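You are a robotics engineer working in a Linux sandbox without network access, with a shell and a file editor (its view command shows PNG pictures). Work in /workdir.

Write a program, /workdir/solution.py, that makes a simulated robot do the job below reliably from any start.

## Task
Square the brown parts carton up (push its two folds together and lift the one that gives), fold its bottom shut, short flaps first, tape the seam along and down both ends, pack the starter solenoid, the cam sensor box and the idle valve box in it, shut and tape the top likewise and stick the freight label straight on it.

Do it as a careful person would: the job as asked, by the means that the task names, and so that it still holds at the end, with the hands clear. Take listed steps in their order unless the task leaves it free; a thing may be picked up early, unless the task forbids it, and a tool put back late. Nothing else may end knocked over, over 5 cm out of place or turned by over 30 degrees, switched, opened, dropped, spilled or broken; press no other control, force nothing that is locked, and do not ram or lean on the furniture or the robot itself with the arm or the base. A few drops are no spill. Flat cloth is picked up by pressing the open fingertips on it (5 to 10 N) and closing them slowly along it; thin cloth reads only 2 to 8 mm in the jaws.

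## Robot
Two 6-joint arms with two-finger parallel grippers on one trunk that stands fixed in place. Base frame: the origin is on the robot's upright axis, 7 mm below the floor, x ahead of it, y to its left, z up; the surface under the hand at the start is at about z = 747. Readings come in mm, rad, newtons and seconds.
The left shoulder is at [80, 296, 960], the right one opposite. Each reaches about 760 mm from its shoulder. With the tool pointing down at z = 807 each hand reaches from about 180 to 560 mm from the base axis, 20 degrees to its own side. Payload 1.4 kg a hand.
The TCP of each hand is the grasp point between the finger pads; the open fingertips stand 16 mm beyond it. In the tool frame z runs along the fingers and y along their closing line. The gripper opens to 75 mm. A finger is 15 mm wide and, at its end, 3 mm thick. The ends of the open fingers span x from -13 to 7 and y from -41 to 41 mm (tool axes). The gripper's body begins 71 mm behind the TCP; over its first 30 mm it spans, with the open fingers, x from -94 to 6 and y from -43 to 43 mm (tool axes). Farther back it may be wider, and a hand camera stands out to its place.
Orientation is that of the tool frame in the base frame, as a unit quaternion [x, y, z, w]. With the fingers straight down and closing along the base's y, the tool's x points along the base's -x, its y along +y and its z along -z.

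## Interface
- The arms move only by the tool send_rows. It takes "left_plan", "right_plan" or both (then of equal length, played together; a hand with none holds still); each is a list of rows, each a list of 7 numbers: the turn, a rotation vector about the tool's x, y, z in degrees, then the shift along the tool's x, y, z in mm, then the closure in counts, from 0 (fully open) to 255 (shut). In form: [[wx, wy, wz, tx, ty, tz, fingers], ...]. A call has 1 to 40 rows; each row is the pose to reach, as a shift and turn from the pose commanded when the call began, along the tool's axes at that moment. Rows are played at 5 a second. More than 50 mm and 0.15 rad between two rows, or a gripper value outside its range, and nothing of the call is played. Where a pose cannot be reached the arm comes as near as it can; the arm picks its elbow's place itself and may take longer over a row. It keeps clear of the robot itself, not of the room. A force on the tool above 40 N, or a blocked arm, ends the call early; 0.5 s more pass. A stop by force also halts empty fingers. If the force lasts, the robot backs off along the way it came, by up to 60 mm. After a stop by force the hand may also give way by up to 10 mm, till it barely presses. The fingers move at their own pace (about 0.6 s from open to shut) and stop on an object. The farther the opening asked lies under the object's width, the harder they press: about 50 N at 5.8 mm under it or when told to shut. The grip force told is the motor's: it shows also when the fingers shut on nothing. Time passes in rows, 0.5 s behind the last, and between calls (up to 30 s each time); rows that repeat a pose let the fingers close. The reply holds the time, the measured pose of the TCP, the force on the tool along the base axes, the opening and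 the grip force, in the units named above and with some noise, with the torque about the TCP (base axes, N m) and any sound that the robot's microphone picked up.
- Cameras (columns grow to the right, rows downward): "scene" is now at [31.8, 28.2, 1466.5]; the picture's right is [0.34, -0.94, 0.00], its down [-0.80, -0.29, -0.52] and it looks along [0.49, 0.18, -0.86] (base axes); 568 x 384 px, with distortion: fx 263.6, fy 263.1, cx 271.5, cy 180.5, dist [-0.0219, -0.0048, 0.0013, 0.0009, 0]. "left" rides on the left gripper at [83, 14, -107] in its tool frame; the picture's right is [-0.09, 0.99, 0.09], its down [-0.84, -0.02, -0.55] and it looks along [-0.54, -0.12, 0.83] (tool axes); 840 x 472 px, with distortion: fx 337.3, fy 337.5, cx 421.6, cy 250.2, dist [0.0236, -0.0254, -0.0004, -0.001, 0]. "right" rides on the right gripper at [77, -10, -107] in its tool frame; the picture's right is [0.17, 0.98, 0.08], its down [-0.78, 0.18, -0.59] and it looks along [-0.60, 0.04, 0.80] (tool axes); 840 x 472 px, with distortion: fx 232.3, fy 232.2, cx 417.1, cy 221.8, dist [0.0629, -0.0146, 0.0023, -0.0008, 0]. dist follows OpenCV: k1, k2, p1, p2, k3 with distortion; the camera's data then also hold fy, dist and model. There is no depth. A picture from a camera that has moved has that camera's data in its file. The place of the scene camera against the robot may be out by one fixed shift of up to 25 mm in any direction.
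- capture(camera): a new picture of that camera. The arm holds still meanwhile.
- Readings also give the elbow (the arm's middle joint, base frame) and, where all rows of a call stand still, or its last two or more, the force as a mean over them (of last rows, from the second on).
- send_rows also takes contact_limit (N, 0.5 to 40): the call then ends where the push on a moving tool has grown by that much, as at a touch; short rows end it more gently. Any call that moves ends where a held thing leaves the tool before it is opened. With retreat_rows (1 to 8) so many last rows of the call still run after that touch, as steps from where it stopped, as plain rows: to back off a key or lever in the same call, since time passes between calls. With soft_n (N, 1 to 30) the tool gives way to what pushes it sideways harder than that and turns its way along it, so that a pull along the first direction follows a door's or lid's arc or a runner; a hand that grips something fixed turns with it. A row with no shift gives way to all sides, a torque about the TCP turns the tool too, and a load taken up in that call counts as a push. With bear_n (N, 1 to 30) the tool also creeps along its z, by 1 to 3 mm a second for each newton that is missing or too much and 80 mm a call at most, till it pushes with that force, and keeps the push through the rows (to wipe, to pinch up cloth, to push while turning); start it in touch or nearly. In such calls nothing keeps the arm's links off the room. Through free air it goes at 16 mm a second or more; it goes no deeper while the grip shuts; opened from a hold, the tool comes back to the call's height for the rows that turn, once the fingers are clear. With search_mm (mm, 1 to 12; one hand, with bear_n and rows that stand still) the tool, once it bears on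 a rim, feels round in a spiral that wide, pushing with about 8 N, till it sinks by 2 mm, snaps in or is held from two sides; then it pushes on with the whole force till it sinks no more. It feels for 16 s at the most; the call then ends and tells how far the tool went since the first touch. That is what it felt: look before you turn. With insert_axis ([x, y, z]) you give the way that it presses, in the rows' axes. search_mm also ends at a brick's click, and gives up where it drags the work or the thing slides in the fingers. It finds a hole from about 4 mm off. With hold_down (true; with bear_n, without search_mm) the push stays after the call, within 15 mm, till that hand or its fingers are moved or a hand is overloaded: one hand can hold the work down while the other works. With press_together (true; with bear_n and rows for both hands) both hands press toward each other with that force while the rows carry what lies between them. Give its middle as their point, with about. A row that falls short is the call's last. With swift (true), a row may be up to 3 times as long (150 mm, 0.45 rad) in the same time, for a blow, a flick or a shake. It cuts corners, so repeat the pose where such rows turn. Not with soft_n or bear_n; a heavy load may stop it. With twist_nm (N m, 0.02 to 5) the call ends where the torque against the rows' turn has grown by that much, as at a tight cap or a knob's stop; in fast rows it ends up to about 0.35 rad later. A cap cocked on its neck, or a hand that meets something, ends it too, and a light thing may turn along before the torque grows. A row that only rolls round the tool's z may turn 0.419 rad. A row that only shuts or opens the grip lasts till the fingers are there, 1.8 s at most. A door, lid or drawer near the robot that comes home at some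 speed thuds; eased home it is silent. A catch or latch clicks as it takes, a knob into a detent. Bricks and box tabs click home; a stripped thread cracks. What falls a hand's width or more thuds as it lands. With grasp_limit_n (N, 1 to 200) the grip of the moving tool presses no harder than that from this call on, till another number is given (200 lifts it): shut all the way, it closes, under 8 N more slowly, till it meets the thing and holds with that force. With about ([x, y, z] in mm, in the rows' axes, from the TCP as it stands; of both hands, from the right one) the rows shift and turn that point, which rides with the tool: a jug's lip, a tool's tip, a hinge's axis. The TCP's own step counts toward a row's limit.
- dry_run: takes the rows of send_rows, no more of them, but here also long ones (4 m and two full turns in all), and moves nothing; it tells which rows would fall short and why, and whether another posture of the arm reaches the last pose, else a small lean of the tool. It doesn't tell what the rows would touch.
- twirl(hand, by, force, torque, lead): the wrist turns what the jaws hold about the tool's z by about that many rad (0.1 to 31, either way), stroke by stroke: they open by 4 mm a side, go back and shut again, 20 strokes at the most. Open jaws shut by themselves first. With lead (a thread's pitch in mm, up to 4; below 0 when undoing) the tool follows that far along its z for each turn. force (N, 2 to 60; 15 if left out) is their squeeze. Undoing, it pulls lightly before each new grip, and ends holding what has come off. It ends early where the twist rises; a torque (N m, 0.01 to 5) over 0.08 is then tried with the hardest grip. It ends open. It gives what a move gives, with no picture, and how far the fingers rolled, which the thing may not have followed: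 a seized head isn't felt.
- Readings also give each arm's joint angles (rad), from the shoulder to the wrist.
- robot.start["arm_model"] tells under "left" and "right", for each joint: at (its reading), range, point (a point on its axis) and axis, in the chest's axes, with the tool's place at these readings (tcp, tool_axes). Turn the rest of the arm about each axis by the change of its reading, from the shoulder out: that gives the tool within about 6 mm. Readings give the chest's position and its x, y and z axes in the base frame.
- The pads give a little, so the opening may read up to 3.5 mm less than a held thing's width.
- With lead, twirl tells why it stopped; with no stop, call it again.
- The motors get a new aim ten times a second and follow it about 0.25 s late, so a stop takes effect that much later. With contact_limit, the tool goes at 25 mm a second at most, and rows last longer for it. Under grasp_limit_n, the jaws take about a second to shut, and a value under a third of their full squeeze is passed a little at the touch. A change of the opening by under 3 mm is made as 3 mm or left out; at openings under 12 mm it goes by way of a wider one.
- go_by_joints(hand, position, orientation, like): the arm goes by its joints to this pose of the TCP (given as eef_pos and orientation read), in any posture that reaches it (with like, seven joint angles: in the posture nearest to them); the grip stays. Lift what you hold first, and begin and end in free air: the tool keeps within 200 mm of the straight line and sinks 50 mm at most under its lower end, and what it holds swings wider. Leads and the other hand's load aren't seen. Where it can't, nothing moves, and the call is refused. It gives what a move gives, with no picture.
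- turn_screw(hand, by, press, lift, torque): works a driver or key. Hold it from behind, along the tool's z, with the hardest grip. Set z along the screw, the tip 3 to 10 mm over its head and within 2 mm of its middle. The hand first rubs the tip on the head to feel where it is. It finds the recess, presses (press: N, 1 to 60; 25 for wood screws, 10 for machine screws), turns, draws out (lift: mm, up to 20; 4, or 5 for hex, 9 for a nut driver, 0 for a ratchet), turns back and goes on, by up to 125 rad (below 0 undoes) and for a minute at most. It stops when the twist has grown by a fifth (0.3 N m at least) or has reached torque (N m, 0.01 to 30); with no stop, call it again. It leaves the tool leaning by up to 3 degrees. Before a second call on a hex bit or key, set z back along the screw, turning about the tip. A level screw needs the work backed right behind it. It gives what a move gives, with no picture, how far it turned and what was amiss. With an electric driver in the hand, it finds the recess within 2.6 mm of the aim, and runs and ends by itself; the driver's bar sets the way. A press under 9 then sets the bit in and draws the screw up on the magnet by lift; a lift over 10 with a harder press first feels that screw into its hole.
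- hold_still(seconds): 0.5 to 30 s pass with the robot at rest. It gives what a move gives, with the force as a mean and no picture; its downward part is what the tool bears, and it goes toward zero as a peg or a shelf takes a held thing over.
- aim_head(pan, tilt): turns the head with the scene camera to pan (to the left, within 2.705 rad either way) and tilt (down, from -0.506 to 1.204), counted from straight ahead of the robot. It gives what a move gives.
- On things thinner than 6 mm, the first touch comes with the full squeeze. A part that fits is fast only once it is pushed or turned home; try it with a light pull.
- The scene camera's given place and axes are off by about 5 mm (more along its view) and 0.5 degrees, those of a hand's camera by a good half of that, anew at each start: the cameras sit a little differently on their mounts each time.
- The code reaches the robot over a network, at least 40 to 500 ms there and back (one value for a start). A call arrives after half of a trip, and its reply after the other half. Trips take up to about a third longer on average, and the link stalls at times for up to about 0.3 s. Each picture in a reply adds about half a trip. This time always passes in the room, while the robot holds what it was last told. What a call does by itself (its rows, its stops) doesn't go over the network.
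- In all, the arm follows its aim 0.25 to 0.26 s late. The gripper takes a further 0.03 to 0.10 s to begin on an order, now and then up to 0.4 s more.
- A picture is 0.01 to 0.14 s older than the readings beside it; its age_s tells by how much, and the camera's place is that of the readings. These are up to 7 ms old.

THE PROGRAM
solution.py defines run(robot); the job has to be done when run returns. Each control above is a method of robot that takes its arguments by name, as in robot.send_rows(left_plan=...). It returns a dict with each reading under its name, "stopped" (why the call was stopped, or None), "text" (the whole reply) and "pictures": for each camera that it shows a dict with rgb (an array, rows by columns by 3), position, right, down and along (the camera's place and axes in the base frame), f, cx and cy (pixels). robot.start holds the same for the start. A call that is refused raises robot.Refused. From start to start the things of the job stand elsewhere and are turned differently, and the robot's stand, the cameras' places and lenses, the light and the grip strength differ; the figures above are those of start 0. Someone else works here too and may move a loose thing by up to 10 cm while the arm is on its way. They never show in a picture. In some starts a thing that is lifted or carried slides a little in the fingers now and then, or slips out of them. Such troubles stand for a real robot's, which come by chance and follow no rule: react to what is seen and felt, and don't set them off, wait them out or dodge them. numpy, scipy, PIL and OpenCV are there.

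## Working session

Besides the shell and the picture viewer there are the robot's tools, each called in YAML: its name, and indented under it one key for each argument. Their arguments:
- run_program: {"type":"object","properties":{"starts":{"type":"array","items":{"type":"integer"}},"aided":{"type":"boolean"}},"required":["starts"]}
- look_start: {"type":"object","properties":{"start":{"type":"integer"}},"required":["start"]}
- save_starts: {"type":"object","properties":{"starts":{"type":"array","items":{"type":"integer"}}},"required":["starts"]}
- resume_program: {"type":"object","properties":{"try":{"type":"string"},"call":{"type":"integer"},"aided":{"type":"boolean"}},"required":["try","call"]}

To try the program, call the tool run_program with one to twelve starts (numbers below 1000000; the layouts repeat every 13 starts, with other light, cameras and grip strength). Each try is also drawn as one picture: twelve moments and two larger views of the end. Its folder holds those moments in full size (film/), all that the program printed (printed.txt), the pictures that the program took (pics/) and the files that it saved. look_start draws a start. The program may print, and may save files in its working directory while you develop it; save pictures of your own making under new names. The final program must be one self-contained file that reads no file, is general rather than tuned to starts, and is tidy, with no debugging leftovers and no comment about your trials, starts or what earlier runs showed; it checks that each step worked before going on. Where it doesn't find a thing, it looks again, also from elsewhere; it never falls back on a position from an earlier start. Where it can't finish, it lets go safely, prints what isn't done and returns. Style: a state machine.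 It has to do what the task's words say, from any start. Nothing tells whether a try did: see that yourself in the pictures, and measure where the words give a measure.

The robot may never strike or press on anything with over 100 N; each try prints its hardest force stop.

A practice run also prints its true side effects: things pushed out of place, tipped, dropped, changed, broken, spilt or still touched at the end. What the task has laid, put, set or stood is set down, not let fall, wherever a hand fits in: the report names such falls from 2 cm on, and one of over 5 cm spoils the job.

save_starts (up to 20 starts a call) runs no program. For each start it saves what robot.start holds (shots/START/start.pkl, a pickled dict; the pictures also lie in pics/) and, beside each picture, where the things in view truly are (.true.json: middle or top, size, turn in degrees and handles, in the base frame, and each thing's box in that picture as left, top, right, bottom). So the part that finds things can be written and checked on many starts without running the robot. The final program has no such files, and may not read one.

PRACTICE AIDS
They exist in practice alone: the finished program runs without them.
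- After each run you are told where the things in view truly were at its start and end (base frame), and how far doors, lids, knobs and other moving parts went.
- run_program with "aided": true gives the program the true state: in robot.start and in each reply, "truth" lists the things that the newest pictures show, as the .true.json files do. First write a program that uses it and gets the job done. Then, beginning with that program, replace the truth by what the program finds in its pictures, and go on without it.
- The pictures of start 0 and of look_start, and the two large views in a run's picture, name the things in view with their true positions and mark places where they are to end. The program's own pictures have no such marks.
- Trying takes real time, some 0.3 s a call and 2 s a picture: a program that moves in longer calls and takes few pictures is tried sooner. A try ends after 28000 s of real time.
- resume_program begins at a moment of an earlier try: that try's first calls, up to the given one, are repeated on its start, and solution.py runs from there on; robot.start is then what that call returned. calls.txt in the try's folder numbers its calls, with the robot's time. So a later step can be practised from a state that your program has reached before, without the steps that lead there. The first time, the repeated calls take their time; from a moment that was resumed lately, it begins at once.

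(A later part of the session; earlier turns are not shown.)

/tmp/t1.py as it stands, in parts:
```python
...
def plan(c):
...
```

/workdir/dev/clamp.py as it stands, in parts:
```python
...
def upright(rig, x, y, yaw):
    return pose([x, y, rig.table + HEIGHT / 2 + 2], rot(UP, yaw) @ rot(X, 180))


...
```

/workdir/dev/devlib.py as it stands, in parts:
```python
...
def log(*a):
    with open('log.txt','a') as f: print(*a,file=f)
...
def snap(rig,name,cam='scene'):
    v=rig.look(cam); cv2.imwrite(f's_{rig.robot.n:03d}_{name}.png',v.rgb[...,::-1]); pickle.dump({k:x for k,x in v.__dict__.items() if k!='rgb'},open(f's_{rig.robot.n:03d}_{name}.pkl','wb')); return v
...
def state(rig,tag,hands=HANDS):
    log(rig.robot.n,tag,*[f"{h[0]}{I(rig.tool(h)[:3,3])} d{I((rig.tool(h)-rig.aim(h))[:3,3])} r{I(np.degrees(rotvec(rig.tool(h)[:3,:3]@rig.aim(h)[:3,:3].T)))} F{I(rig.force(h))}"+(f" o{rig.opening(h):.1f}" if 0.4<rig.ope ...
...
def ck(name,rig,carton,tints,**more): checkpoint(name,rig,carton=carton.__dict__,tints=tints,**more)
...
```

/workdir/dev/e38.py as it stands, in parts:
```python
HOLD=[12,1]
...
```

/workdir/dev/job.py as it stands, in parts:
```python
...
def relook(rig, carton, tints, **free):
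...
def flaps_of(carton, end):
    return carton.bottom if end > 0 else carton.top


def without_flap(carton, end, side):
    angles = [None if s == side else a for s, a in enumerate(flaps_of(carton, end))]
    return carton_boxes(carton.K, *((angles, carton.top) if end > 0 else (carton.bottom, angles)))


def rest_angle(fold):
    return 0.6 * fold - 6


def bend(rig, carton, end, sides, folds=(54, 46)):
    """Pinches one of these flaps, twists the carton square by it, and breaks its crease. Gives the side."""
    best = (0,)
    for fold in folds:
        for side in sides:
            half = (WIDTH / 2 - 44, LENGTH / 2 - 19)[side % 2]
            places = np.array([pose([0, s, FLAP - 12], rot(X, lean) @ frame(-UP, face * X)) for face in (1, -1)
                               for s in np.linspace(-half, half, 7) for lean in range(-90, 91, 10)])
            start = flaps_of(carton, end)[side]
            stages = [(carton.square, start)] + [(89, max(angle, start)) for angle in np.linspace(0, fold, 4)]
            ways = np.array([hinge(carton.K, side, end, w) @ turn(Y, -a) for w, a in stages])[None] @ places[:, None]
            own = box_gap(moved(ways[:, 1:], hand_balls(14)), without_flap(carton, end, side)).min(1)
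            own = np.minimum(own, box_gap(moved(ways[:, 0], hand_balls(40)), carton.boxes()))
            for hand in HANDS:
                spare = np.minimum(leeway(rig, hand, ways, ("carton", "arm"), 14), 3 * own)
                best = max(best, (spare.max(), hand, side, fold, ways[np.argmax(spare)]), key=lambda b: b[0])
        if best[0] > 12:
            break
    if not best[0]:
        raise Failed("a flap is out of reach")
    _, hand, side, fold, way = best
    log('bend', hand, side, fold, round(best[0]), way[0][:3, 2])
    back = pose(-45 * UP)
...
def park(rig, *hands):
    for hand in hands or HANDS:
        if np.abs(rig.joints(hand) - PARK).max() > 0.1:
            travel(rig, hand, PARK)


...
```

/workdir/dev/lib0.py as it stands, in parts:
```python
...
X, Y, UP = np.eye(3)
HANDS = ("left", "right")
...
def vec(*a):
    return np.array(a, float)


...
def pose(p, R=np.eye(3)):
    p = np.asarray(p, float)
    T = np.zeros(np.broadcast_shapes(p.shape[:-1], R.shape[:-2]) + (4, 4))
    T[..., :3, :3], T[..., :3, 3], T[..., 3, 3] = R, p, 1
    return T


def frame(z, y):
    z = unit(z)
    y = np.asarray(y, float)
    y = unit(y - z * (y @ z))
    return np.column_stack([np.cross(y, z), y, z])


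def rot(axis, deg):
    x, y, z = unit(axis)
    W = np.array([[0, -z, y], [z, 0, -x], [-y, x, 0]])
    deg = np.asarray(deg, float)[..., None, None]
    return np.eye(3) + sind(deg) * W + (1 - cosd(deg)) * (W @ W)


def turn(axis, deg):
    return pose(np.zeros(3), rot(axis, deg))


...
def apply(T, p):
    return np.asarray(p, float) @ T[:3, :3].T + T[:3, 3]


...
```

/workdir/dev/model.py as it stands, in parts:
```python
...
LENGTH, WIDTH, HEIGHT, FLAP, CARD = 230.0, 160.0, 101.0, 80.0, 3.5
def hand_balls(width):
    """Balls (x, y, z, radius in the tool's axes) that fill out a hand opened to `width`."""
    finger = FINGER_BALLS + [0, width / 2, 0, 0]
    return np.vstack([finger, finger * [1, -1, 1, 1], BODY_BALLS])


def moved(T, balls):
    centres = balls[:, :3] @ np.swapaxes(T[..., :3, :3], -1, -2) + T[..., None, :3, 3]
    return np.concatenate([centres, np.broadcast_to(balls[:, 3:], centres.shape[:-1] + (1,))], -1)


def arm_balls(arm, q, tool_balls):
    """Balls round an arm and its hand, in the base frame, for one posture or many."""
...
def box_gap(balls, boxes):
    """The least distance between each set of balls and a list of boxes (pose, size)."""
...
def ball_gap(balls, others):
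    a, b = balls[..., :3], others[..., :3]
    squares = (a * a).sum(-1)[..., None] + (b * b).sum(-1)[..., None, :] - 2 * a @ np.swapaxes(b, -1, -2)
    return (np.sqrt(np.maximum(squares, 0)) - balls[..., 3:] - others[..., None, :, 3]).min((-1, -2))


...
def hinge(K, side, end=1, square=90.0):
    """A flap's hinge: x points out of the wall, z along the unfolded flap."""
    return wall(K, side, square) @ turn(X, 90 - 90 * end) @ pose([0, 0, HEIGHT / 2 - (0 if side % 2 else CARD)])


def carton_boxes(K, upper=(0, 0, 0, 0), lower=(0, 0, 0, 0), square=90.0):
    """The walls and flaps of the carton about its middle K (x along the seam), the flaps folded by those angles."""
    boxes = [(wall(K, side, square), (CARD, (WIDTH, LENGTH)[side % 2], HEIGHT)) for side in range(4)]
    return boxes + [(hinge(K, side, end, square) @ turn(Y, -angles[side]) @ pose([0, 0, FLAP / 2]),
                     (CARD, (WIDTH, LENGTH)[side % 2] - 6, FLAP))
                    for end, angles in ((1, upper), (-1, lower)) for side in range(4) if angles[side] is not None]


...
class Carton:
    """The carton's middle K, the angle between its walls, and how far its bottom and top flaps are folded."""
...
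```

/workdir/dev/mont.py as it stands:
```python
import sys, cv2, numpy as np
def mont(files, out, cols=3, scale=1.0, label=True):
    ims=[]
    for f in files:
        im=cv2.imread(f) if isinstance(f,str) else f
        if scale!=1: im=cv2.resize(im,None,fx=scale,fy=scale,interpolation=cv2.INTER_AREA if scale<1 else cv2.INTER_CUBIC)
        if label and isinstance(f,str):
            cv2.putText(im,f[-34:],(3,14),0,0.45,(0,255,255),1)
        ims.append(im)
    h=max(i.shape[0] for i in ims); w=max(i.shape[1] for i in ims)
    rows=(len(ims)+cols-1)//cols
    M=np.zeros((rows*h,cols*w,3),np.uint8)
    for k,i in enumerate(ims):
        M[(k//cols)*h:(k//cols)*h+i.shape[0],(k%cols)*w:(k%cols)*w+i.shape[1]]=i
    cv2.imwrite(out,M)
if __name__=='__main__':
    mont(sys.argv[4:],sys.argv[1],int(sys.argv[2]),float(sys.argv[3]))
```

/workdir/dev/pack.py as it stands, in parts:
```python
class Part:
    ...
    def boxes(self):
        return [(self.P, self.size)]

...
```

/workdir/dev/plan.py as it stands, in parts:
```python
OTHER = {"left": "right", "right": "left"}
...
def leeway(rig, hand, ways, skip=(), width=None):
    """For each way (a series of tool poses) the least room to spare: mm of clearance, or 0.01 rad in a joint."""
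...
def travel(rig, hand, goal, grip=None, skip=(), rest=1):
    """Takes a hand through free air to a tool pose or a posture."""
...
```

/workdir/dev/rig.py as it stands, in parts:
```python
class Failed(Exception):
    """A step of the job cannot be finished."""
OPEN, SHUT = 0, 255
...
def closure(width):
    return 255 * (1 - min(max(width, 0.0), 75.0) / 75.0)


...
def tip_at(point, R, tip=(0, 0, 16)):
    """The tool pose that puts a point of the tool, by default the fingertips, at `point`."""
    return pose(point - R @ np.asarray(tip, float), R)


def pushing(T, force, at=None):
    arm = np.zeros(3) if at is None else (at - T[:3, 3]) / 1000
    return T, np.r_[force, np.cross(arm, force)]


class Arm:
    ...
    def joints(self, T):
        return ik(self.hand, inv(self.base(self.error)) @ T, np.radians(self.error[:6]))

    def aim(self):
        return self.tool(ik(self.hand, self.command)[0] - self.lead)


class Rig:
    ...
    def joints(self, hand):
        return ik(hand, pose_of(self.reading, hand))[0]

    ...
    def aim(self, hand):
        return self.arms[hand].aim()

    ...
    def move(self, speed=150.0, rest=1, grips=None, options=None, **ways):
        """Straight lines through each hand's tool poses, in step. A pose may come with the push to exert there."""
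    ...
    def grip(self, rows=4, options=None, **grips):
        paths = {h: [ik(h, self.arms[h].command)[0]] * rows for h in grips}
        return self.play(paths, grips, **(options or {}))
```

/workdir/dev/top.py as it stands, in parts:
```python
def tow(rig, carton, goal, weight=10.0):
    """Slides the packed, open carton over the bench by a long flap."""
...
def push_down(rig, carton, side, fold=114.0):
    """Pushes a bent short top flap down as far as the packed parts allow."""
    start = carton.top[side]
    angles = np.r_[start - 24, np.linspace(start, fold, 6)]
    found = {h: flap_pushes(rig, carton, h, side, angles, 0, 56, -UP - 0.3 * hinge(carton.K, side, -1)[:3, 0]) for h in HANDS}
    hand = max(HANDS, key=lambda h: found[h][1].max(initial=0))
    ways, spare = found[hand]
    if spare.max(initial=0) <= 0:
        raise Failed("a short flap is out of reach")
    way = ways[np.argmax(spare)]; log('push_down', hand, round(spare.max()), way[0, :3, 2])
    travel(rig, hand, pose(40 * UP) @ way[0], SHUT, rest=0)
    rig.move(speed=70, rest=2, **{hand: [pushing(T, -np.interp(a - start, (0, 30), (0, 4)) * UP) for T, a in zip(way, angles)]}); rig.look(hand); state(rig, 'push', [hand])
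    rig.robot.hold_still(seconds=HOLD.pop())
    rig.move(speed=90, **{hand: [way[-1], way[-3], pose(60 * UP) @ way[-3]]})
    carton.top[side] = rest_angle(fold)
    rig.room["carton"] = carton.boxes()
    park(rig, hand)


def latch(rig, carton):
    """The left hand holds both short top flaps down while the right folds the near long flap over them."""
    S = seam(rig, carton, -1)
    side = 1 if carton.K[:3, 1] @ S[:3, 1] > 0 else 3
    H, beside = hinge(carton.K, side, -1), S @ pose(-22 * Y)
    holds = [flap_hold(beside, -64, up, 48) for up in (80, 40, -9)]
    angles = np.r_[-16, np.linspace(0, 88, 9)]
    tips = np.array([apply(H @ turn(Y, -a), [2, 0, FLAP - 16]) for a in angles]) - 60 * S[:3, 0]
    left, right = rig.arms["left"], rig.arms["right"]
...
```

```bash
cd /workdir; cat dev/devlib.py dev/off.py dev/build.py dev/fake.py; for e in 10 12 16 28 32 33 34 37 38; do echo "#### e$e"; cat dev/e$e.py; done; cat /tmp/t1.py
```

```text
import pickle, base64, copy
np.set_printoptions(precision=1,suppress=True,linewidth=170)
class Spy:
    """counts calls, keeps the newest truth"""
    def __init__(s,robot,n=0):
        s.r=robot; s.n=n; s.start=robot.start; s.Refused=robot.Refused; s.truth={}; s.fresh=set(); s.eat(robot.start); s.pics=[]
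    def eat(s,r):
        s.fresh=set()
        for t in r.get('truth') or []:
            k=t['name'].replace('brown parts carton ','').replace('brown parts ',''); s.truth[k]=t; s.fresh.add(k)
    def __getattr__(s,name):
        def f(**k):
            r=getattr(s.r,name)(**k); s.n+=1; s.eat(r)
            if r.get('stopped'): log('STOP',s.n,r['stopped'])
            if name!='dry_run':
                ex=[l for l in r['text'].split('\n') if not l.startswith(('left_','right_','chest','head pan','clock','taken','stops so far','stopped in','heard: rip','heard: snap')) and 'joints allow' not in l]
                if ex: log('NOTE',s.n,ex)
            return r
        return f
def log(*a):
    with open('log.txt','a') as f: print(*a,file=f)
def angles(sp):
    ab=lambda k:''.join(w[0] for w in k.split()[:2])
    c=sp.truth.get('carton') if 'carton' in sp.fresh else None
    w=[(180-sp.truth[k]['now'] if k[0]=='b' else sp.truth[k]['now']) for k in sorted(sp.fresh) if k.endswith('wall')]
    return (f"W={w[-1]:.1f} " if w else '')+' '.join(f"{ab(k)}={sp.truth[k]['now']:.0f}" for k in sorted(sp.fresh,key=lambda k:k.split()[::-1]) if k.endswith('flap') and abs(sp.truth[k]['now'])>1.5)+(f" |{vec(*c['centre']).astype(int)} y{c['yaw']:.0f} t{c['tilt']}" if c else '')
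def checkpoint(name,rig,**more):
    r=copy.copy(rig); r.robot=None; r.reading={k:v for k,v in r.reading.items() if k!='pictures'}
    pickle.dump(dict(n=rig.robot.n,rig={**r.__dict__,'arms':{h:a.__dict__ for h,a in r.arms.items()}},more=more,truth=rig.robot.truth),open(f'ck_{name}.pkl','wb')); log('checkpoint',name,rig.robot.n)
def restore(robot):
    d=pickle.loads(base64.b64decode(CK)); rig=Rig.__new__(Rig); rig.__dict__.update(d['rig']); rig.robot=Spy(robot,d['n']); globals()['RIG']=rig; rig.robot.truth={**d['truth'],**rig.robot.truth}
    for h in HANDS:
        a=Arm.__new__(Arm); a.load=np.zeros(6); a.lead=np.zeros(6); a.take(); a.__dict__.update(d['rig']['arms'][h]); rig.arms[h]=a
    if not getattr(rig,'room',None):
        rig.room=fixtures(rig.table)
        for k,t in rig.robot.truth.items():
            if 'size' in t and 'centre' in t and k not in ('carton','freight label'): rig.room[k]=[(pose(vec(*t['centre'])+[11,-2,2],rot(UP,t['yaw'])),t['size'])]
        rig.room['leaflet']=[(pose([760,-260,850]),(60,420,260))]
    return rig,d['more']
def snap(rig,name,cam='scene'):
    v=rig.look(cam); cv2.imwrite(f's_{rig.robot.n:03d}_{name}.png',v.rgb[...,::-1]); pickle.dump({k:x for k,x in v.__dict__.items() if k!='rgb'},open(f's_{rig.robot.n:03d}_{name}.pkl','wb')); return v
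def I(a): return '['+' '.join(str(int(round(x))) for x in a)+']'
def state(rig,tag,hands=HANDS):
    log(rig.robot.n,tag,*[f"{h[0]}{I(rig.tool(h)[:3,3])} d{I((rig.tool(h)-rig.aim(h))[:3,3])} r{I(np.degrees(rotvec(rig.tool(h)[:3,:3]@rig.aim(h)[:3,:3].T)))} F{I(rig.force(h))}"+(f" o{rig.opening(h):.1f}" if 0.4<rig.opening(h)<74 else '') for h in hands],angles(rig.robot))
def viewpose(rig,hand,target,dist,along=(0,0,-1),floor=None):
    mount=rig.arms[hand].mount[:3,3]; best=None; along=unit(along)
    B=frame(along,[0.3,1,0.1]); q0=rig.joints(hand)
    for t in (0,8,16,24,32,42):
        for a in range(0,360,45) if t else (0,):
            d=B@rot(UP,a)@rot([1,0,0],t)@UP
            for r in range(0,360,15):
                R=frame(d,B[:,1])@rot(UP,r)@rot([0,1,0],17)
                T=pose(target-dist*d-R@mount,R); q,m=rig.arms[hand].joints(T)
                if m>0.08 and apply(T,[0,0,16])[2]>(floor or rig.table+80):
                    s=t-10*min(m,.4)+2*np.abs(q-q0).max()
                    if best is None or s<best[0]: best=(s,T)
    return best[1]
def run(robot):
    import traceback
    try: main(robot)
    except Exception as e: log(' < '.join(f'{f.name}:{f.line[:70]}' for f in traceback.extract_tb(e.__traceback__)[:0:-1]),repr(e))
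def overlay(view,solids,scale=2,col=(0,255,255)):
    im=cv2.resize(view.rgb[...,::-1],None,fx=scale,fy=scale,interpolation=cv2.INTER_CUBIC)
    for p in view.project(np.concatenate(solids)[:,0]): cv2.circle(im,tuple(np.round((p+.5)*scale-.5).astype(int).tolist()),0,col,-1)
    return im
def ck(name,rig,carton,tints,**more): checkpoint(name,rig,carton=carton.__dict__,tints=tints,**more)
def back(robot):
    rig,m=restore(robot); c=Carton(np.eye(4)); c.__dict__.update(m['carton']); return rig,c,m['tints'],m
def true_gun(rig):
    rig.look(); t=rig.robot.truth['red tape gun']; return pose([t['centre'][0]+13,t['centre'][1],rig.table+29],rot(UP,t['yaw']))
def setarm(rig,h,key,grip=None):
    T,load=key; a=rig.arms[h]; q=a.joints(T)[0]; a.lead=a.lead_for(q,load); a.load=load; a.command=fk(h,q+a.lead)
    if grip is not None: a.grip=grip
import os
for _f in [p for p in 'lib0 vis0 rig calib model plan see job gun clamp pack top label find devlib'.split() if os.path.exists(f'/workdir/dev/{p}.py')]: exec(compile(open(f'/workdir/dev/{_f}.py').read(),f'/workdir/dev/{_f}.py','exec'))
import json,glob,sys,os,time
sys.path.insert(0,'/workdir/dev')
from mont import mont
os.system('rm -f /tmp/m.jpg')
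def loadpic(f):
    d=json.load(open(f[:-4]+'.json')); d['rgb']=cv2.imread(f)[...,::-1]; return d
def load(f): return View(loadpic(f))
def loadsnap(f):
    v=View.__new__(View); v.__dict__.update(pickle.load(open(f[:-4]+'.pkl','rb'))); v.rgb=cv2.imread(f)[...,::-1].copy(); return v
def loadrig(f):
    global CK
    class R: start={}; Refused=None
    CK=base64.b64encode(open(f,'rb').read()); return restore(R)
def loadck(f):
    rig,m=loadrig(f); c=Carton(np.eye(4)); c.__dict__.update(m['carton']); return rig,c,m['tints'],m
LAY=pickle.load(open('/workdir/dev/lay.pkl','rb'))
def layroom(rig,L,names=('starter solenoid','cam sensor box','idle valve box','label feeder','red tape gun')):
    rig.room=fixtures(rig.table)
    for k in names:
        if k not in LAY[L]: continue
        t=LAY[L][k]; x,y=t['centre'][:2]
        if k=='red tape gun': rig.room['gun']=gun_boxes(pose([x+7,y,rig.table+29],rot(UP,t['yaw'])))
        else: rig.room[k]=[(pose([x+7,y,rig.table+t['size'][2]/2],rot(UP,t['yaw'])),t['size'])]
import sys,base64,os,pickle
# build.py experiment.py [checkpoint.pkl]
parts=[p for p in 'lib0 vis0 rig calib model plan see job gun clamp pack top label find'.split() if os.path.exists(f'/workdir/dev/{p}.py')]
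src='\n\n'.join(open(f'/workdir/dev/{p}.py').read() for p in parts+['devlib'])
if len(sys.argv)>2:
    b=open(sys.argv[2],'rb').read(); src+='\nCK=%r\n'%base64.b64encode(b).decode(); print('call',pickle.loads(b)['n'])
open('/workdir/solution.py','w').write(src+'\n\n'+'\n'.join(open(f).read() for f in sys.argv[1].split(',')))
"""dry run of solution.py on an ideal robot: catches crashes and unreachable poses"""
import os,pickle,sys
G={'__name__':'s'}; exec(compile(open('/workdir/solution.py').read(),'/workdir/solution.py','exec'),G); globals().update(G)
os.makedirs('/tmp/fake',exist_ok=True); os.chdir('/tmp/fake'); os.system('rm -f *; touch log.txt')
class Fake:
    class Refused(Exception): pass
    def __init__(s):
        d=pickle.loads(base64.b64decode(CK)); s.start=pickle.load(open('/workdir/shots/8/start.pkl','rb')); s.T={h:d['rig']['arms'][h]['command'] for h in HANDS}; s.o={h:75 for h in HANDS}; s.rows=0
    def rep(s,**k):
        r=dict(stopped=None,text='heard: rip',clock=s.rows/5); rig=G.get('RIG'); T={h:fk(h,ik(h,s.T[h])[0]-rig.arms[h].lead) for h in HANDS}
        for h in HANDS: r.update({h+'_eef_pos':T[h][:3,3],h+'_orientation':Rot.from_matrix(T[h][:3,:3]).as_quat(),h+'_ft_force':[0,9,0],h+'_moment':[0,0,0],h+'_opening':s.o[h],h+'_grip_force':0})
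        return r
    hold_still=aim_head=rep
    def capture(s,camera): return dict(pictures=s.start['pictures'],text='clock')
    def send_rows(s,**k):
        for h in HANDS:
            T0=s.T[h]
            for r in k.get(h+'_plan',[]):
                T=T0@small_pose(np.r_[r[3:6],r[:3]]); D=inv(s.T[h])@T
                assert np.linalg.norm(D[:3,3])<50 and np.linalg.norm(rotvec(D[:3,:3]))<.15,'row too long'
                s.T[h]=T; s.o[h]=max(21,75*(1-r[6]/255))
        s.rows+=3+len(k.get('left_plan') or k['right_plan']); return s.rep()
G['state']=lambda *a,**k:None
G['fit_carton']=lambda maps,c,**k:(c,1.0)
f=Fake(); run(f); t=open('log.txt').read(); print('fake:',t.strip()[-700:],f.rows/5,'s')
#### e10
TIP=vec(-1,0,16)
def main(robot):
    rig=Rig(Spy(robot))
    rig.swing(left=PARK,right=PARK); rig.robot.aim_head(pan=-0.1,tilt=1.05); m=calibrate(rig); log({h:(len(x),round(max(x),1)) for h,x in m.items()},rig.table)
    p,sh,card,bench=find_flat_carton(snap(rig,'flat'),rig.table); log(p,sh); checkpoint('cal',rig,p=p,card=card,bench=bench)
    C=pose([*p[:2],rig.table],rot(UP,p[2]))@pose([-115,0,0])   # origin at left fold
    u,v=C[:3,0],C[:3,1]; P=lambda a,b,c:apply(C,[a,b,c])
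    def tilt(deg): return frame(rot(v,deg)@-UP,-u)   # + : fingers point toward -u
    rig.swing(grips=dict(left=SHUT,right=SHUT),left=tip_at(P(-12,0,100),tilt(-30)),right=tip_at(P(400,0,100),tilt(0)))
    rig.move(left=pushing(tip_at(P(-12,0,0),tilt(-33)),-1*UP),right=tip_at(P(402,0,-2),tilt(0)),rest=2)
    def fold(th): return P(230+160*math.cos(math.radians(th))+1,0,160*math.sin(math.radians(th))+3)
    def keys(th,F,down=2):
        a=P(-3,0,0); d=unit(fold(th)-a); s=min(9+th*0.15,18)
        return pushing(tip_at(a,tilt(-min(42,max(33,th-70)))),F*u*(d@u)-down*UP,a),pushing(tip_at(fold(th),tilt(-min(25,max(0,th-30)*0.35)),(0,3+s*0.2,16-s)),-F*d,fold(th))
    def go(*K,left=True):
        k=[keys(*x) for x in K]
        rig.move(speed=80,right=[x[1] for x in k],**(dict(left=[x[0] for x in k]) if left else {}))
    go((2,4),(6,6),(6,24),(10,22),(15,18),(22,13),(30,9)); state(rig,30)
    go((45,6),(60,5),(75,4),(90,4),(100,4),(110,4)); state(rig,110)
    rig.move(left=tip_at(P(-90,0,110),tilt(-42)))
    go((125,4),(140,4),left=False); rig.robot.hold_still(seconds=3)
    go(*[(th,0) for th in (140,125,110,95,80,65)],left=False)
    rig.swing(left=PARK,right=PARK); vw=snap(rig,'sq')
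    p,sh=fit_outline([(vw,likeness(vw,card,bench))],lambda p:box_edges(carton_boxes(lying(rig.table,*p),square=p[3])),np.r_[p,90],(20,20,5,10)); state(rig,(p,sh),[])
    checkpoint('sq',rig,p=p,card=card,bench=bench)
    A=lying(rig.table,*p)@turn(X,-90); u=A[:3,0]
    rig.room['carton']=carton_boxes(A@turn(X,90))
    def rep(tag):
        rig.look(); t=rig.robot.truth
        log(tag,*[I(apply(inv(A)@rig.tool(h),TIP)) for h in HANDS],[t[h+' wall']['centre'][2] if h+' wall' in rig.robot.fresh else None for h in HANDS],I(rig.force('left')),I(rig.force('right')),angles(rig.robot))
    for grip,gam,tw in ((SHUT,30,0),):
        def T(h,up=0,out=0):
            n=SIDE[h]*u; R=frame(n*cosd(gam)-UP*sind(gam),np.cross(n,-UP))@rot(UP,-tw*SIDE[h]); return tip_at(A[:3,3]-(117+out)*n+up*UP,R,TIP)
        for h in HANDS: travel(rig,h,T(h,0,15),grip)
        for up,F in ((0,0),(0,4),(-15,4),(15,4),(0,4)):
            rig.move(speed=40,**{h:pushing(T(h,up),F*SIDE[h]*u,apply(T(h,up),TIP)) for h in HANDS},rest=2); rep((up,F))
        rig.move(speed=60,**{h:[T(h),T(h,0,15)] for h in HANDS})
#### e12
def main(robot):
    rig,m=restore(robot)
    v=rig.look(); d=pickle.loads(base64.b64decode(CK))
    c=Carton(lying(rig.table,394,-124,-95.2,86),86); rig.room['carton']=c.boxes()
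    col=lambda p:np.median(chroma(v.sample(p)).reshape(-1,2),0)
    tints=(col(level_grid(340,440,-170,-70,rig.table+164,4)),col(level_grid(300,500,-380,-300,rig.table,4)))
    relook(rig,c,tints,square=5)
    goals=[pose([440,-110,rig.table+HEIGHT/2+FLAP],rot(UP,y)) for y in (90,105,120,135)]
    for k in range(2):
        if not nudge(rig,c,goals): break
        relook(rig,c,tints,square=5)
    ck('slid',rig,c,tints)
    h=carry(rig,c,goals,1)
    travel(rig,h,PARK); relook(rig,c,tints,square=5); ck('stand',rig,c,tints)
#### e16
def main(robot):
    rig,c,tints,m=back(robot)
    tuck(rig,c,1,0); relook(rig,c,tints,square=3)
    bend(rig,c,1,[2]); relook(rig,c,tints,square=3)
    tuck(rig,c,1,2); relook(rig,c,tints,square=3); ck('short',rig,c,tints)
#### e28
def main(robot):
    rig,c,tints,m=back(robot); del rig.room['leaflet']
    h=carry(rig,c,[pose([495,-110,c.K[2,3]],rot(UP,145))],1,lift=25); park(rig); relook(rig,c,tints)
    for s in (3,1):
        bend(rig,c,1,[s],(78,70,62)); relook(rig,c,tints,bottom=(0,5,0,5))
    A=true_gun(rig); del rig.room['red tape gun']; rig.room['gun']=gun_boxes(A)
    B=pose(A[:3,3]+[-30,-20,0],rot(UP,48))
    move_gun(rig,A,B); park(rig); B2=true_gun(rig)
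    if heading(B2[:3,0])<0: B2=B
    G,_=gun_way(rig,[B2],1,(8,)); lift_gun(rig,B2,G); rig.move(right=pose(80*UP)@B2@G,rest=3); snap(rig,'held','right')
    S=seam(rig,c,1)
    travel(rig,'right',gun_keys(S,G,FIRST_END)[0][0])
    travel(rig,'left',flap_hold(S,45,85,0)[0],OPEN,rest=0)
    for z,w,f in ((45,75,2),(25,64,8),(0,50,16)):
        rig.move(speed=60,rest=2,grips=dict(left=closure(w)),left=flap_hold(S,45,z,f)); rig.look('left'); state(rig,z,['left'])
    c.bottom[:]=90; rig.room['carton']=c.boxes()
    def rep(tag):
        snap(rig,'t'); A=inv(S)@rig.tool('right')@inv(G)
        log(rig.robot.n,tag,I(apply(A,ROLLER)),'F',I(rig.force('right')@S[:3,:3]+4.4*UP),'L',I(apply(inv(S)@rig.tool('left'),TIP)),angles(rig.robot))
    rig.move(speed=60,right=gun_keys(S,G,FIRST_END)); rep('first')
    rig.move(speed=60,right=gun_keys(S,G,ALONG_SEAM[:1]),left=flap_hold(S,90,3,10))
    rig.move(speed=100,left=[flap_hold(S,100,15,0),flap_hold(S,130,70,0)]); park(rig,'left')
    rig.move(speed=60,right=gun_keys(S,G,ALONG_SEAM[1:])); rep('along')
    T,sp=steadying(rig,S,G); log('steady',sp,I(apply(inv(S)@T,TIP)),T[:3,2])
    travel(rig,'left',pose(35*UP)@T,SHUT); rig.move(speed=80,left=[T,pushing(T,-16*UP,apply(T,TIP))]); rep('steady')
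    ck('steady',rig,c,tints,A=A,B=B2,G=G,S=S,T=T)
    for ks in (LAST_END[:3],LAST_END[3:4],LAST_END[4:5],LAST_END[5:]):
        rig.move(speed=60,rest=2,right=gun_keys(S,G,ks),left=[pushing(T,-16*UP-0.5*k[3]*S[:3,0],apply(T,TIP)) for k in ks]); rep(ks[-1])
    rig.move(speed=80,right=gun_keys(S,G,[(180,70,55,0,0)])); rep('cut')
    rig.move(left=[T,pose(35*UP)@T]); park(rig,'left')
    travel(rig,'right',pose(50*UP)@B2@G); drop_gun(rig,B2,G); park(rig); relook(rig,c,tints)
    ck('taped',rig,c,tints,A=A,B=B2,G=G,S=S)
#### e32
def main(robot):
    rig,c,tints,m=back(robot); S,G,B2,A=m['S'],m['G'],m['B'],m['A']; rig.robot.n=205
    G0=G; st=Stroke(rig,S,G); st.hold=flap_hold(S,45,0)
    setarm(rig,'right',st.key(-165,-55,15)); setarm(rig,'left',st.press(st.hold,16),closure(50))
    if hasattr(robot,'T'): robot.T={h:a.command for h,a in rig.arms.items()}
    st.G=G=pose(7*X)@G
    st.up_the_far_end(); st.along_the_seam(); st.down_the_near_end(); log('broken',st.broken)
    travel(rig,'right',pose(50*UP)@B2@G0); drop_gun(rig,B2,G0)
    travel(rig,'right',viewpose(rig,'right',apply(S,[-135,0,-20]),300,S[:3,:3]@vec(.6,-.4,-.7)),OPEN,rest=3); snap(rig,'w','right')
    park(rig); relook(rig,c,tints)
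    ck('taped',rig,c,tints,A=A,B=B2,G=G,S=S)
#### e33
def main(robot):
    rig,c,tints,m=back(robot); c.square=90.
    drag(rig,c,pose([390,-160,c.K[2,3]],rot(UP,180))); relook(rig,c,tints); ck('dragged',rig,c,tints,**{k:m[k] for k in 'ABG'})
    turn_over(rig,c,[upright(rig,355,-112,0)]); relook(rig,c,tints); ck('up',rig,c,tints,**{k:m[k] for k in 'ABG'})
#### e34
def main(robot):
    rig,c,tints,m=back(robot)
    Ks,ways,r=max((roll_plan(rig,c,a,355,-112,0) for a in (180,-180)),key=lambda p:p[2]); log('roll',r)
    roll_over(rig,c,Ks,ways); relook(rig,c,tints); ck('up',rig,c,tints,**{k:m[k] for k in 'ABG'})
#### e37
def mkparts(): return [Part('idle valve box',(75,55,50),12,1.5,13),Part('cam sensor box',(100,45,40),12,1.2,11),Part('starter solenoid',(98,46,46),30,4,18)]
def main(robot):
    rig,c,tints,m=back(robot); packed=[]
    for p in mkparts():
        t=rig.robot.truth[p.name]; p.size=vec(*t['size']); p.size[1]-=4*(p.weight>3); p.P=pose([t['centre'][0]+14,t['centre'][1]-3,rig.table+p.size[2]/2],rot(UP,t['yaw']))
        G,way,room=way_in(rig,c,p,packed,lambda G:pick_room(rig,p,p.P,G)[0]); way=list(way); P=pick_room(rig,p,p.P,G[None])[1][0]; log(p.name,round(room))
        if room<0: return
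        travel(rig,'left',pose(70*UP)@P@G,OPEN,rest=3); snap(rig,'over','left')
        if not pick_up(rig,p,P,G) and not hasattr(robot,'T'): return
        travel(rig,'left',way[-1]); rig.move(speed=70,rest=2,left=way[-2::-1]); state(rig,'in',['left'])
        let_go(rig,p); rig.move(speed=90,left=way[1:]); T=way[0]@inv(G); p.P=pose([*T[:2,3],rig.table+7+p.size[2]/2],rot(UP,heading(T[:3,0]))); packed.append(p)
        park(rig); relook(rig,c,tints)
    ck('packed',rig,c,tints,**{k:m[k] for k in 'ABG'})
#### e38
HOLD=[12,1]
def main(robot):
    rig,c,tints,m=back(robot); keep={k:m[k] for k in 'ABG'}
    tow(rig,c,upright(rig,490,-100,-40)); relook(rig,c,tints)
    for s in (0,2):
        bend(rig,c,-1,[s]); relook(rig,c,tints); push_down(rig,c,s); relook(rig,c,tints)
    ck('topshort',rig,c,tints,**keep)
    s=latch(rig,c); relook(rig,c,tints,top=(0,5,0,5))
    bend(rig,c,-1,[4-s],(78,70,62)); relook(rig,c,tints,top=(0,5,0,5)); ck('toplong',rig,c,tints,**keep)
exec(open('/workdir/dev/off.py').read())
os.chdir('/tmp'); log=print
rig,c,tints,m=loadck('/workdir/runs/068_start8/ck_topshort.pkl'); rig.room=fixtures(rig.table); c.top[:]=(100,0,100,0)
for h in HANDS: rig.arms[h].error[:]=0
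def plan(c):
  S=seam(rig,c,-1); out=[]
  for side in (1,3):
    H=hinge(c.K,side,-1); F=H@pose([-82,0,0])
    pr=[(e,yw,ln,v) for e in (90,-90) for yw in (-24,-12,0,12,24) for ln in range(-30,31,10) for v in (-10,-22,-34)]
    T=np.array([F@tip_at(vec(v,0,-12),rot(UP,e+yw)@rot(X,ln)@rot(Y,47)@frame(-UP,Y),(-53,0,-27)) for e,yw,ln,v in pr])
    top=[None,0,None,0]; top[side]=35
    own=np.minimum(box_gap(moved(T,hand_balls(0)),carton_boxes(c.K,(None,)*4,top)),box_gap(moved(pose(50*UP)@T,hand_balls(0)),carton_boxes(c.K,(None,)*4,top)))
    pp=[(f,s,l) for f in (1,-1) for s in np.linspace(-96,96,7) for l in range(-90,91,10)]
    places=np.array([pose([0,s,FLAP-12],rot(X,l)@frame(-UP,f*X)) for f,s,l in pp])
    ways=np.array([H@turn(Y,-a) for a in (0,18,35,50,62)])[None]@places[:,None]
    own2=np.minimum(box_gap(moved(ways,hand_balls(14)),without_flap(c,-1,side)).min(1),box_gap(moved(ways[:,0],hand_balls(40)),c.boxes()))
    for h in HANDS:
        o=OTHER[h]; W=np.stack([T,pose(60*UP)@T],1)
        a=np.minimum(leeway(rig,h,W,('carton','arm'),0),3*own+6); b=np.minimum(leeway(rig,o,ways,('carton','arm'),14),3*own2)
        ia=np.argsort(-a)[:15]; ib=np.flatnonzero(b>3)
        if not len(ib): continue
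        A=arm_balls(rig.arms[h],rig.arms[h].joints(W[ia])[0],hand_balls(0)).reshape(len(ia),-1,4); B=arm_balls(rig.arms[o],rig.arms[o].joints(ways[ib,2])[0],hand_balls(3))
        s=np.minimum(np.minimum(a[ia,None],b[ib]),ball_gap(A[:,None],B[None])-15); i,j=np.unravel_index(s.argmax(),s.shape)
        out.append((round(s.max()),h,side,round(a.max()),pr[ia[i]],I(pp[ib[j]])))
  return sorted(out)[::-1][:2]
for p in ((490,-100,-40),(440,-110,-40),(440,-110,-60),(440,-90,-90),(350,-110,0),(420,-100,0),(420,-100,-20)):
    c.K=upright(rig,*p); print(p,plan(c))
```

```bash
cd /workdir; python3 - <<'E'
s=open('dev/top.py').read()
s=s[:s.index('def latch(')]
s=s.replace("    rig.robot.hold_still(seconds=HOLD.pop())\n","")
s+='''def latch_plan(rig, carton, side, holder):
    """How one hand lays its fingers' ridge on both short top flaps while the other folds a long flap over them."""
    H, folder = hinge(carton.K, side, -1), OTHER[holder]
    holds = np.array([H @ tip_at(vec(-82 - across, 0, -12), rot(UP, way + yaw) @ rot(X, lean) @ rot(Y, 47) @ frame(-UP, Y), RIDGE)
                      for way in (90, -90) for yaw in range(-24, 25, 12) for lean in range(-30, 31, 10) for across in (10, 22, 34)])
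    holds = np.stack([pose(lift * UP) @ holds for lift in (90, 45, 0)], 1)
    flaps = carton_boxes(carton.K, (None,) * 4, [None if s % 2 == 0 else 35 * (s == side) for s in range(4)])
    held = np.minimum(leeway(rig, holder, holds, ("carton", "arm"), 0), 3 * box_gap(moved(holds, hand_balls(0)), flaps).min(1) + 6)
    ways, own = crease_ways(carton, -1, side, (0, 18, 35, 50, 64))
    folded = np.minimum(leeway(rig, folder, ways, ("carton", "arm"), 14), 3 * own)
    a, b = np.argsort(-held)[:15], np.argsort(-folded)[:40]
    holding = arm_balls(rig.arms[holder], rig.arms[holder].joints(holds[a])[0], hand_balls(0)).reshape(len(a), 1, -1, 4)
    folding = arm_balls(rig.arms[folder], rig.arms[folder].joints(ways[b, 3])[0], hand_balls(3))
    room = np.minimum(np.minimum(held[a, None], folded[b]), ball_gap(holding, folding[None]) - 15)
    i, j = np.unravel_index(room.argmax(), room.shape)
    return room.max(), side, holder, holds[a[i]], ways[b[j]]


def latch(rig, carton):
    """Catches both short top flaps under a long one. Gives that flap's side."""
    pressed = Carton(carton.K, carton.square, carton.bottom, (100, 0, 100, 0))
    room, side, holder, holds, way = max((latch_plan(rig, pressed, s, h) for s in (1, 3) for h in HANDS), key=lambda plan: plan[0])
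    if room <= 0:
        raise Failed("the hands have no room to hold the top flaps")
    folder, back = OTHER[holder], pose(-45 * UP); log('latch', room, side, holder)
    travel(rig, folder, way[0] @ back, closure(40))
    rig.move(speed=80, **{folder: way[0]})
    rig.grip(**{folder: SHUT})
    travel(rig, holder, holds[0], SHUT, rest=0)

    def rep(tag):
        snap(rig, 'l'); state(rig, tag)
    rig.move(speed=70, rest=2, **{holder: [holds[1], pushing(holds[2], -4 * UP, apply(holds[2], RIDGE))]}); rep('held')
    keys = [pushing(T, -press * UP, carton.K[:3, 3]) for T, press in zip(way[1:], (0, 1, 2, 3, 3))]
    rig.move(speed=80, rest=2, **{folder: keys[:3]}); rep('half')
    rig.move(speed=90, **{holder: list(holds[::-1])})
    park(rig, holder); rep('left')
    rig.move(speed=80, rest=2, **{folder: keys[3:]}); rep('full')
    rig.move(speed=120, **{folder: [way[4], way[3]]})
    rig.grip(**{folder: closure(20)})
    rig.move(**{folder: rig.aim(folder) @ back})
    carton.top[:] = np.where(np.arange(4) == side, rest_angle(64), (86, 0, 86, 0))
    rig.room["carton"] = carton.boxes()
    park(rig)
    return side
'''
s="RIDGE = vec(-53, 0, -27)\n\n\n"+s
open('dev/top.py','w').write(s)
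j=open('dev/job.py').read()
j=j.replace("    rig.robot.hold_still(seconds=HOLD.pop())\n","")
old=j[j.index("def bend("):j.index("            for hand in HANDS:\n                spare = np.minimum(leeway(rig, hand, ways, (\"carton\", \"arm\"), 14)")]
new='''def crease_ways(carton, end, side, angles):
    """Tool poses that pinch a flap, twist the carton square and fold the flap through those angles; their room."""
    half = (WIDTH / 2 - 44, LENGTH / 2 - 19)[side % 2]
    places = np.array([pose([0, s, FLAP - 12], rot(X, lean) @ frame(-UP, face * X)) for face in (1, -1)
                       for s in np.linspace(-half, half, 7) for lean in range(-90, 91, 10)])
    start = flaps_of(carton, end)[side]
    stages = [(carton.square, start)] + [(89, max(angle, start)) for angle in angles]
    ways = np.array([hinge(carton.K, side, end, w) @ turn(Y, -a) for w, a in stages])[None] @ places[:, None]
    own = box_gap(moved(ways[:, 1:], hand_balls(14)), without_flap(carton, end, side)).min(1)
    return ways, np.minimum(own, box_gap(moved(ways[:, 0], hand_balls(40)), carton.boxes()))


def bend(rig, carton, end, sides, folds=(54, 46)):
    """Pinches one of these flaps, twists the carton square by it, and breaks its crease. Gives the side."""
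    best = (0,)
    for fold in folds:
        for side in sides:
            ways, own = crease_ways(carton, end, side, np.linspace(0, fold, 4))
'''
j=j.replace(old,new); open('dev/job.py','w').write(j)
E
cat > dev/e39.py <<'E'
def main(robot):
    rig,c,tints,m=back(robot); keep={k:m[k] for k in 'ABG'}
    tow(rig,c,upright(rig,440,-90,-90)); relook(rig,c,tints); ck('prelatch',rig,c,tints,**keep)
    s=latch(rig,c); relook(rig,c,tints,top=(0,5,0,5)); ck('latched',rig,c,tints,**keep)
    tow(rig,c,upright(rig,500,-100,-40)); relook(rig,c,tints,top=(0,5,0,5))
    bend(rig,c,-1,[4-s],(78,70,62)); relook(rig,c,tints,top=(0,5,0,5)); ck('toplong',rig,c,tints,**keep)
E
./b dev/e39.py runs/068_start8/ck_topshort.pkl; cat /tmp/fake/log.txt
```

```text
call 347
fake: tow left 25 [3 82 -116]
seen [440 -90 787] -90 moved [0 0 0] 88 [90 90 90 90] [62 0 62 0] 1.0 
checkpoint prelatch 357
latch 20.970477558608238 3 right
seen [440 -90 787] -90 moved [0 0 0] 88 [90 90 90 90] [86 0 86 32] 1.0 
checkpoint latched 375
tow left 25 [3 82 -116]
seen [500 -100 787] -40 moved [0 0 0] 88 [90 90 90 90] [86 0 86 32] 1.0 
bend left 1 62 18 [ 0.8 -0.6 -0.2]
seen [500 -100 787] -40 moved [0 0 0] 88 [90 90 90 90] [86 31 86 32] 1.0 
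checkpoint toplong 396 113.6 s
tow left 25 [3 82 -116]
seen [440 -90 787] -90 moved [0 0 0] 88 [90 90 90 90] [62 0 62 0] 1.0 
checkpoint prelatch 357
latch 20.970477558608238 3 right
seen [440 -90 787] -90 moved [0 0 0] 88 [90 90 90 90] [86 0 86 32] 1.0 
checkpoint latched 375
tow left 25 [3 82 -116]
seen [500 -100 787] -40 moved [0 0 0] 88 [90 90 90 90] [86 0 86 32] 1.0 
bend left 1 62 18 [ 0.8 -0.6 -0.2]
seen [500 -100 787] -40 moved [0 0 0] 88 [90 90 90 90] [86 31 86 32] 1.0 
checkpoint toplong 396
```

resume_program:
  try: "068_start8"
  call: 347
  aided: true

```text
start 8: the program ran to its end; ended at 869 s after 28 calls; force stops 0; side effects: none; picture: runs/069_start8/film.png
truly, at the start (base frame, mm): brown parts carton middle [378.0, -123.0, 734.0], turned -96.0 degrees; starter solenoid middle [320.0, 281.0, 756.0], turned 68.0 degrees; brown parts carton inside top [334.0, -118.0, 816.0], turned -96.0 degrees; cam sensor box middle [309.0, 148.0, 752.0], turned 46.0 degrees; idle valve box middle [412.0, 137.0, 757.0], turned 110.0 degrees; freight label middle [549.0, 137.0, 808.0], turned -69.0 degrees; brown parts carton left wall middle [382.0, -88.0, 741.0], turned to 2.0 degrees (shut 90.0, open 0.0); brown parts carton front bottom flap middle [287.0, -113.0, 734.0], turned to 0.0 degrees (shut 90.0, open 0.0); brown parts carton left bottom flap middle [295.0, -79.0, 741.0], turned to 0.0 degrees (shut 90.0, open 0.0); brown parts carton back wall middle [362.0, -282.0, 744.0], turned to 178.0 degrees (shut 90.0, open 0.0); brown parts carton front top flap middle [469.0, -132.0, 734.0], turned to 0.0 degrees (shut 90.0, open 0.0); brown parts carton left top flap middle [469.0, -97.0, 741.0], turned to 0.0 degrees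 (shut 90.0, open 0.0); brown parts carton back bottom flap middle [271.0, -272.0, 744.0], turned to 0.0 degrees (shut 90.0, open 0.0); brown parts carton back top flap middle [453.0, -291.0, 744.0], turned to 0.0 degrees (shut 90.0, open 0.0); label feeder middle [574.0, 146.0, 770.0], turned -69.0 degrees; red tape gun middle [470.0, -464.0, 761.0], turned -20.0 degrees
truly, at the end (base frame, mm): brown parts carton middle [491.0, -124.0, 785.0], turned -105.0 degrees; cam sensor box middle [431.0, -157.0, 759.0], turned -108.0 degrees; freight label middle [549.0, 137.0, 808.0], turned -69.0 degrees; red tape gun middle [438.0, -470.0, 761.0], turned 46.0 degrees
truly, parts that move: brown parts carton left wall turns from 90 (shut) to 0 (open) degrees: 2 at the start, 2 to 89.9 on the way, 89.8 at the end; brown parts carton front bottom flap turns from 90 (shut) to 0 (open) degrees: 0 at the start, 0 to 90.2 on the way, 90 at the end; brown parts carton left bottom flap turns from 90 (shut) to 0 (open) degrees: 0 at the start, 0 to 89.9 on the way, 89.7 at the end; brown parts carton back wall turns from 90 (shut) to 0 (open) degrees: 178 at the start, 90.1 to 178 on the way, 90.1 at the end; brown parts carton front top flap turns from 90 (shut) to 0 (open) degrees: 0 at the start, 0 to 1.7 on the way, 1.4 at the end; brown parts carton left top flap turns from 90 (shut) to 0 (open) degrees: 0 at the start, -1.4 to 113.6 on the way, 84.6 at the end; brown parts carton back bottom flap turns from 90 (shut) to 0 (open) degrees: 0 at the start, 0 to 90.2 on the way, 90 at the end; brown parts carton back top flap turns from 90 (shut) to 0 (open) degrees: 0 at the start, -0.8 to 62.4 on the way, 29.6 at the end
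```

```bash
cd /workdir; ./last 4 0.7
```

```text
/workdir/runs/069_start8
tow left 25 [3 82 -116]
352 towed l[332 -102 902] d[-26 -9 -1] r[0 5 -2] F[-2 -3 2] o2.6 W=89.8 bb=90 bt=5 lt=68 rt=64
seen [427 -102 787] -104 moved [-13 -12 0] 88 [90 90 90 90] [62 0 62 0] 0.95  |[ 494 -120  785] y-103 t90
checkpoint prelatch 357
latch 10.610752476661105 1 left
363 held l[440 -162 847] d[0 0 2] r[0 0 0] F[0 0 4] r[324 -176 904] d[0 1 -1] r[0 0 0] F[1 -1 0] o2.6 W=89.8 bb=90 fb=90 lt=113 rt=96 |[ 490 -123  785] y-104 t90
365 half l[440 -162 847] d[0 0 2] r[0 0 0] F[-1 0 4] r[359 -185 894] d[-3 1 0] r[-1 -1 0] F[-3 -1 2] o2.6 W=89.8 bb=90 bt=33 lt=113 rt=96 |[ 490 -123  785] y-104 t90
368 left l[159 610 1006] d[-1 0 2] r[0 0 0] F[0 0 0] r[359 -185 893] d[-3 1 0] r[-1 -1 0] F[-1 -1 2] o2.6 W=89.8 bb=90 fb=90 bt=33 lt=85 rt=85 |[ 490 -123  785] y-104 t90
370 full l[159 610 1005] d[-1 0 2] r[0 0 0] F[0 0 0] r[382 -190 868] d[-2 1 1] r[0 -1 1] F[-1 -1 4] o2.6 W=89.9 bb=90 bt=62 lt=88 rt=88 |[ 490 -123  785] y-104 t90
seen [425 -103 787] -106 moved [-2 -1 0] 88 [90 90 90 90] [86 34 86 0] 0.99  |[ 491 -124  785] y-105 t90
checkpoint latched 375
tow:raise Failed("no long flap of the carton is within reach") < main:tow(rig,c,upright(rig,500,-100,-40)); relook(rig,c,tints,top=(0,5,0,5) Failed('no long flap of the carton is within reach')
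```

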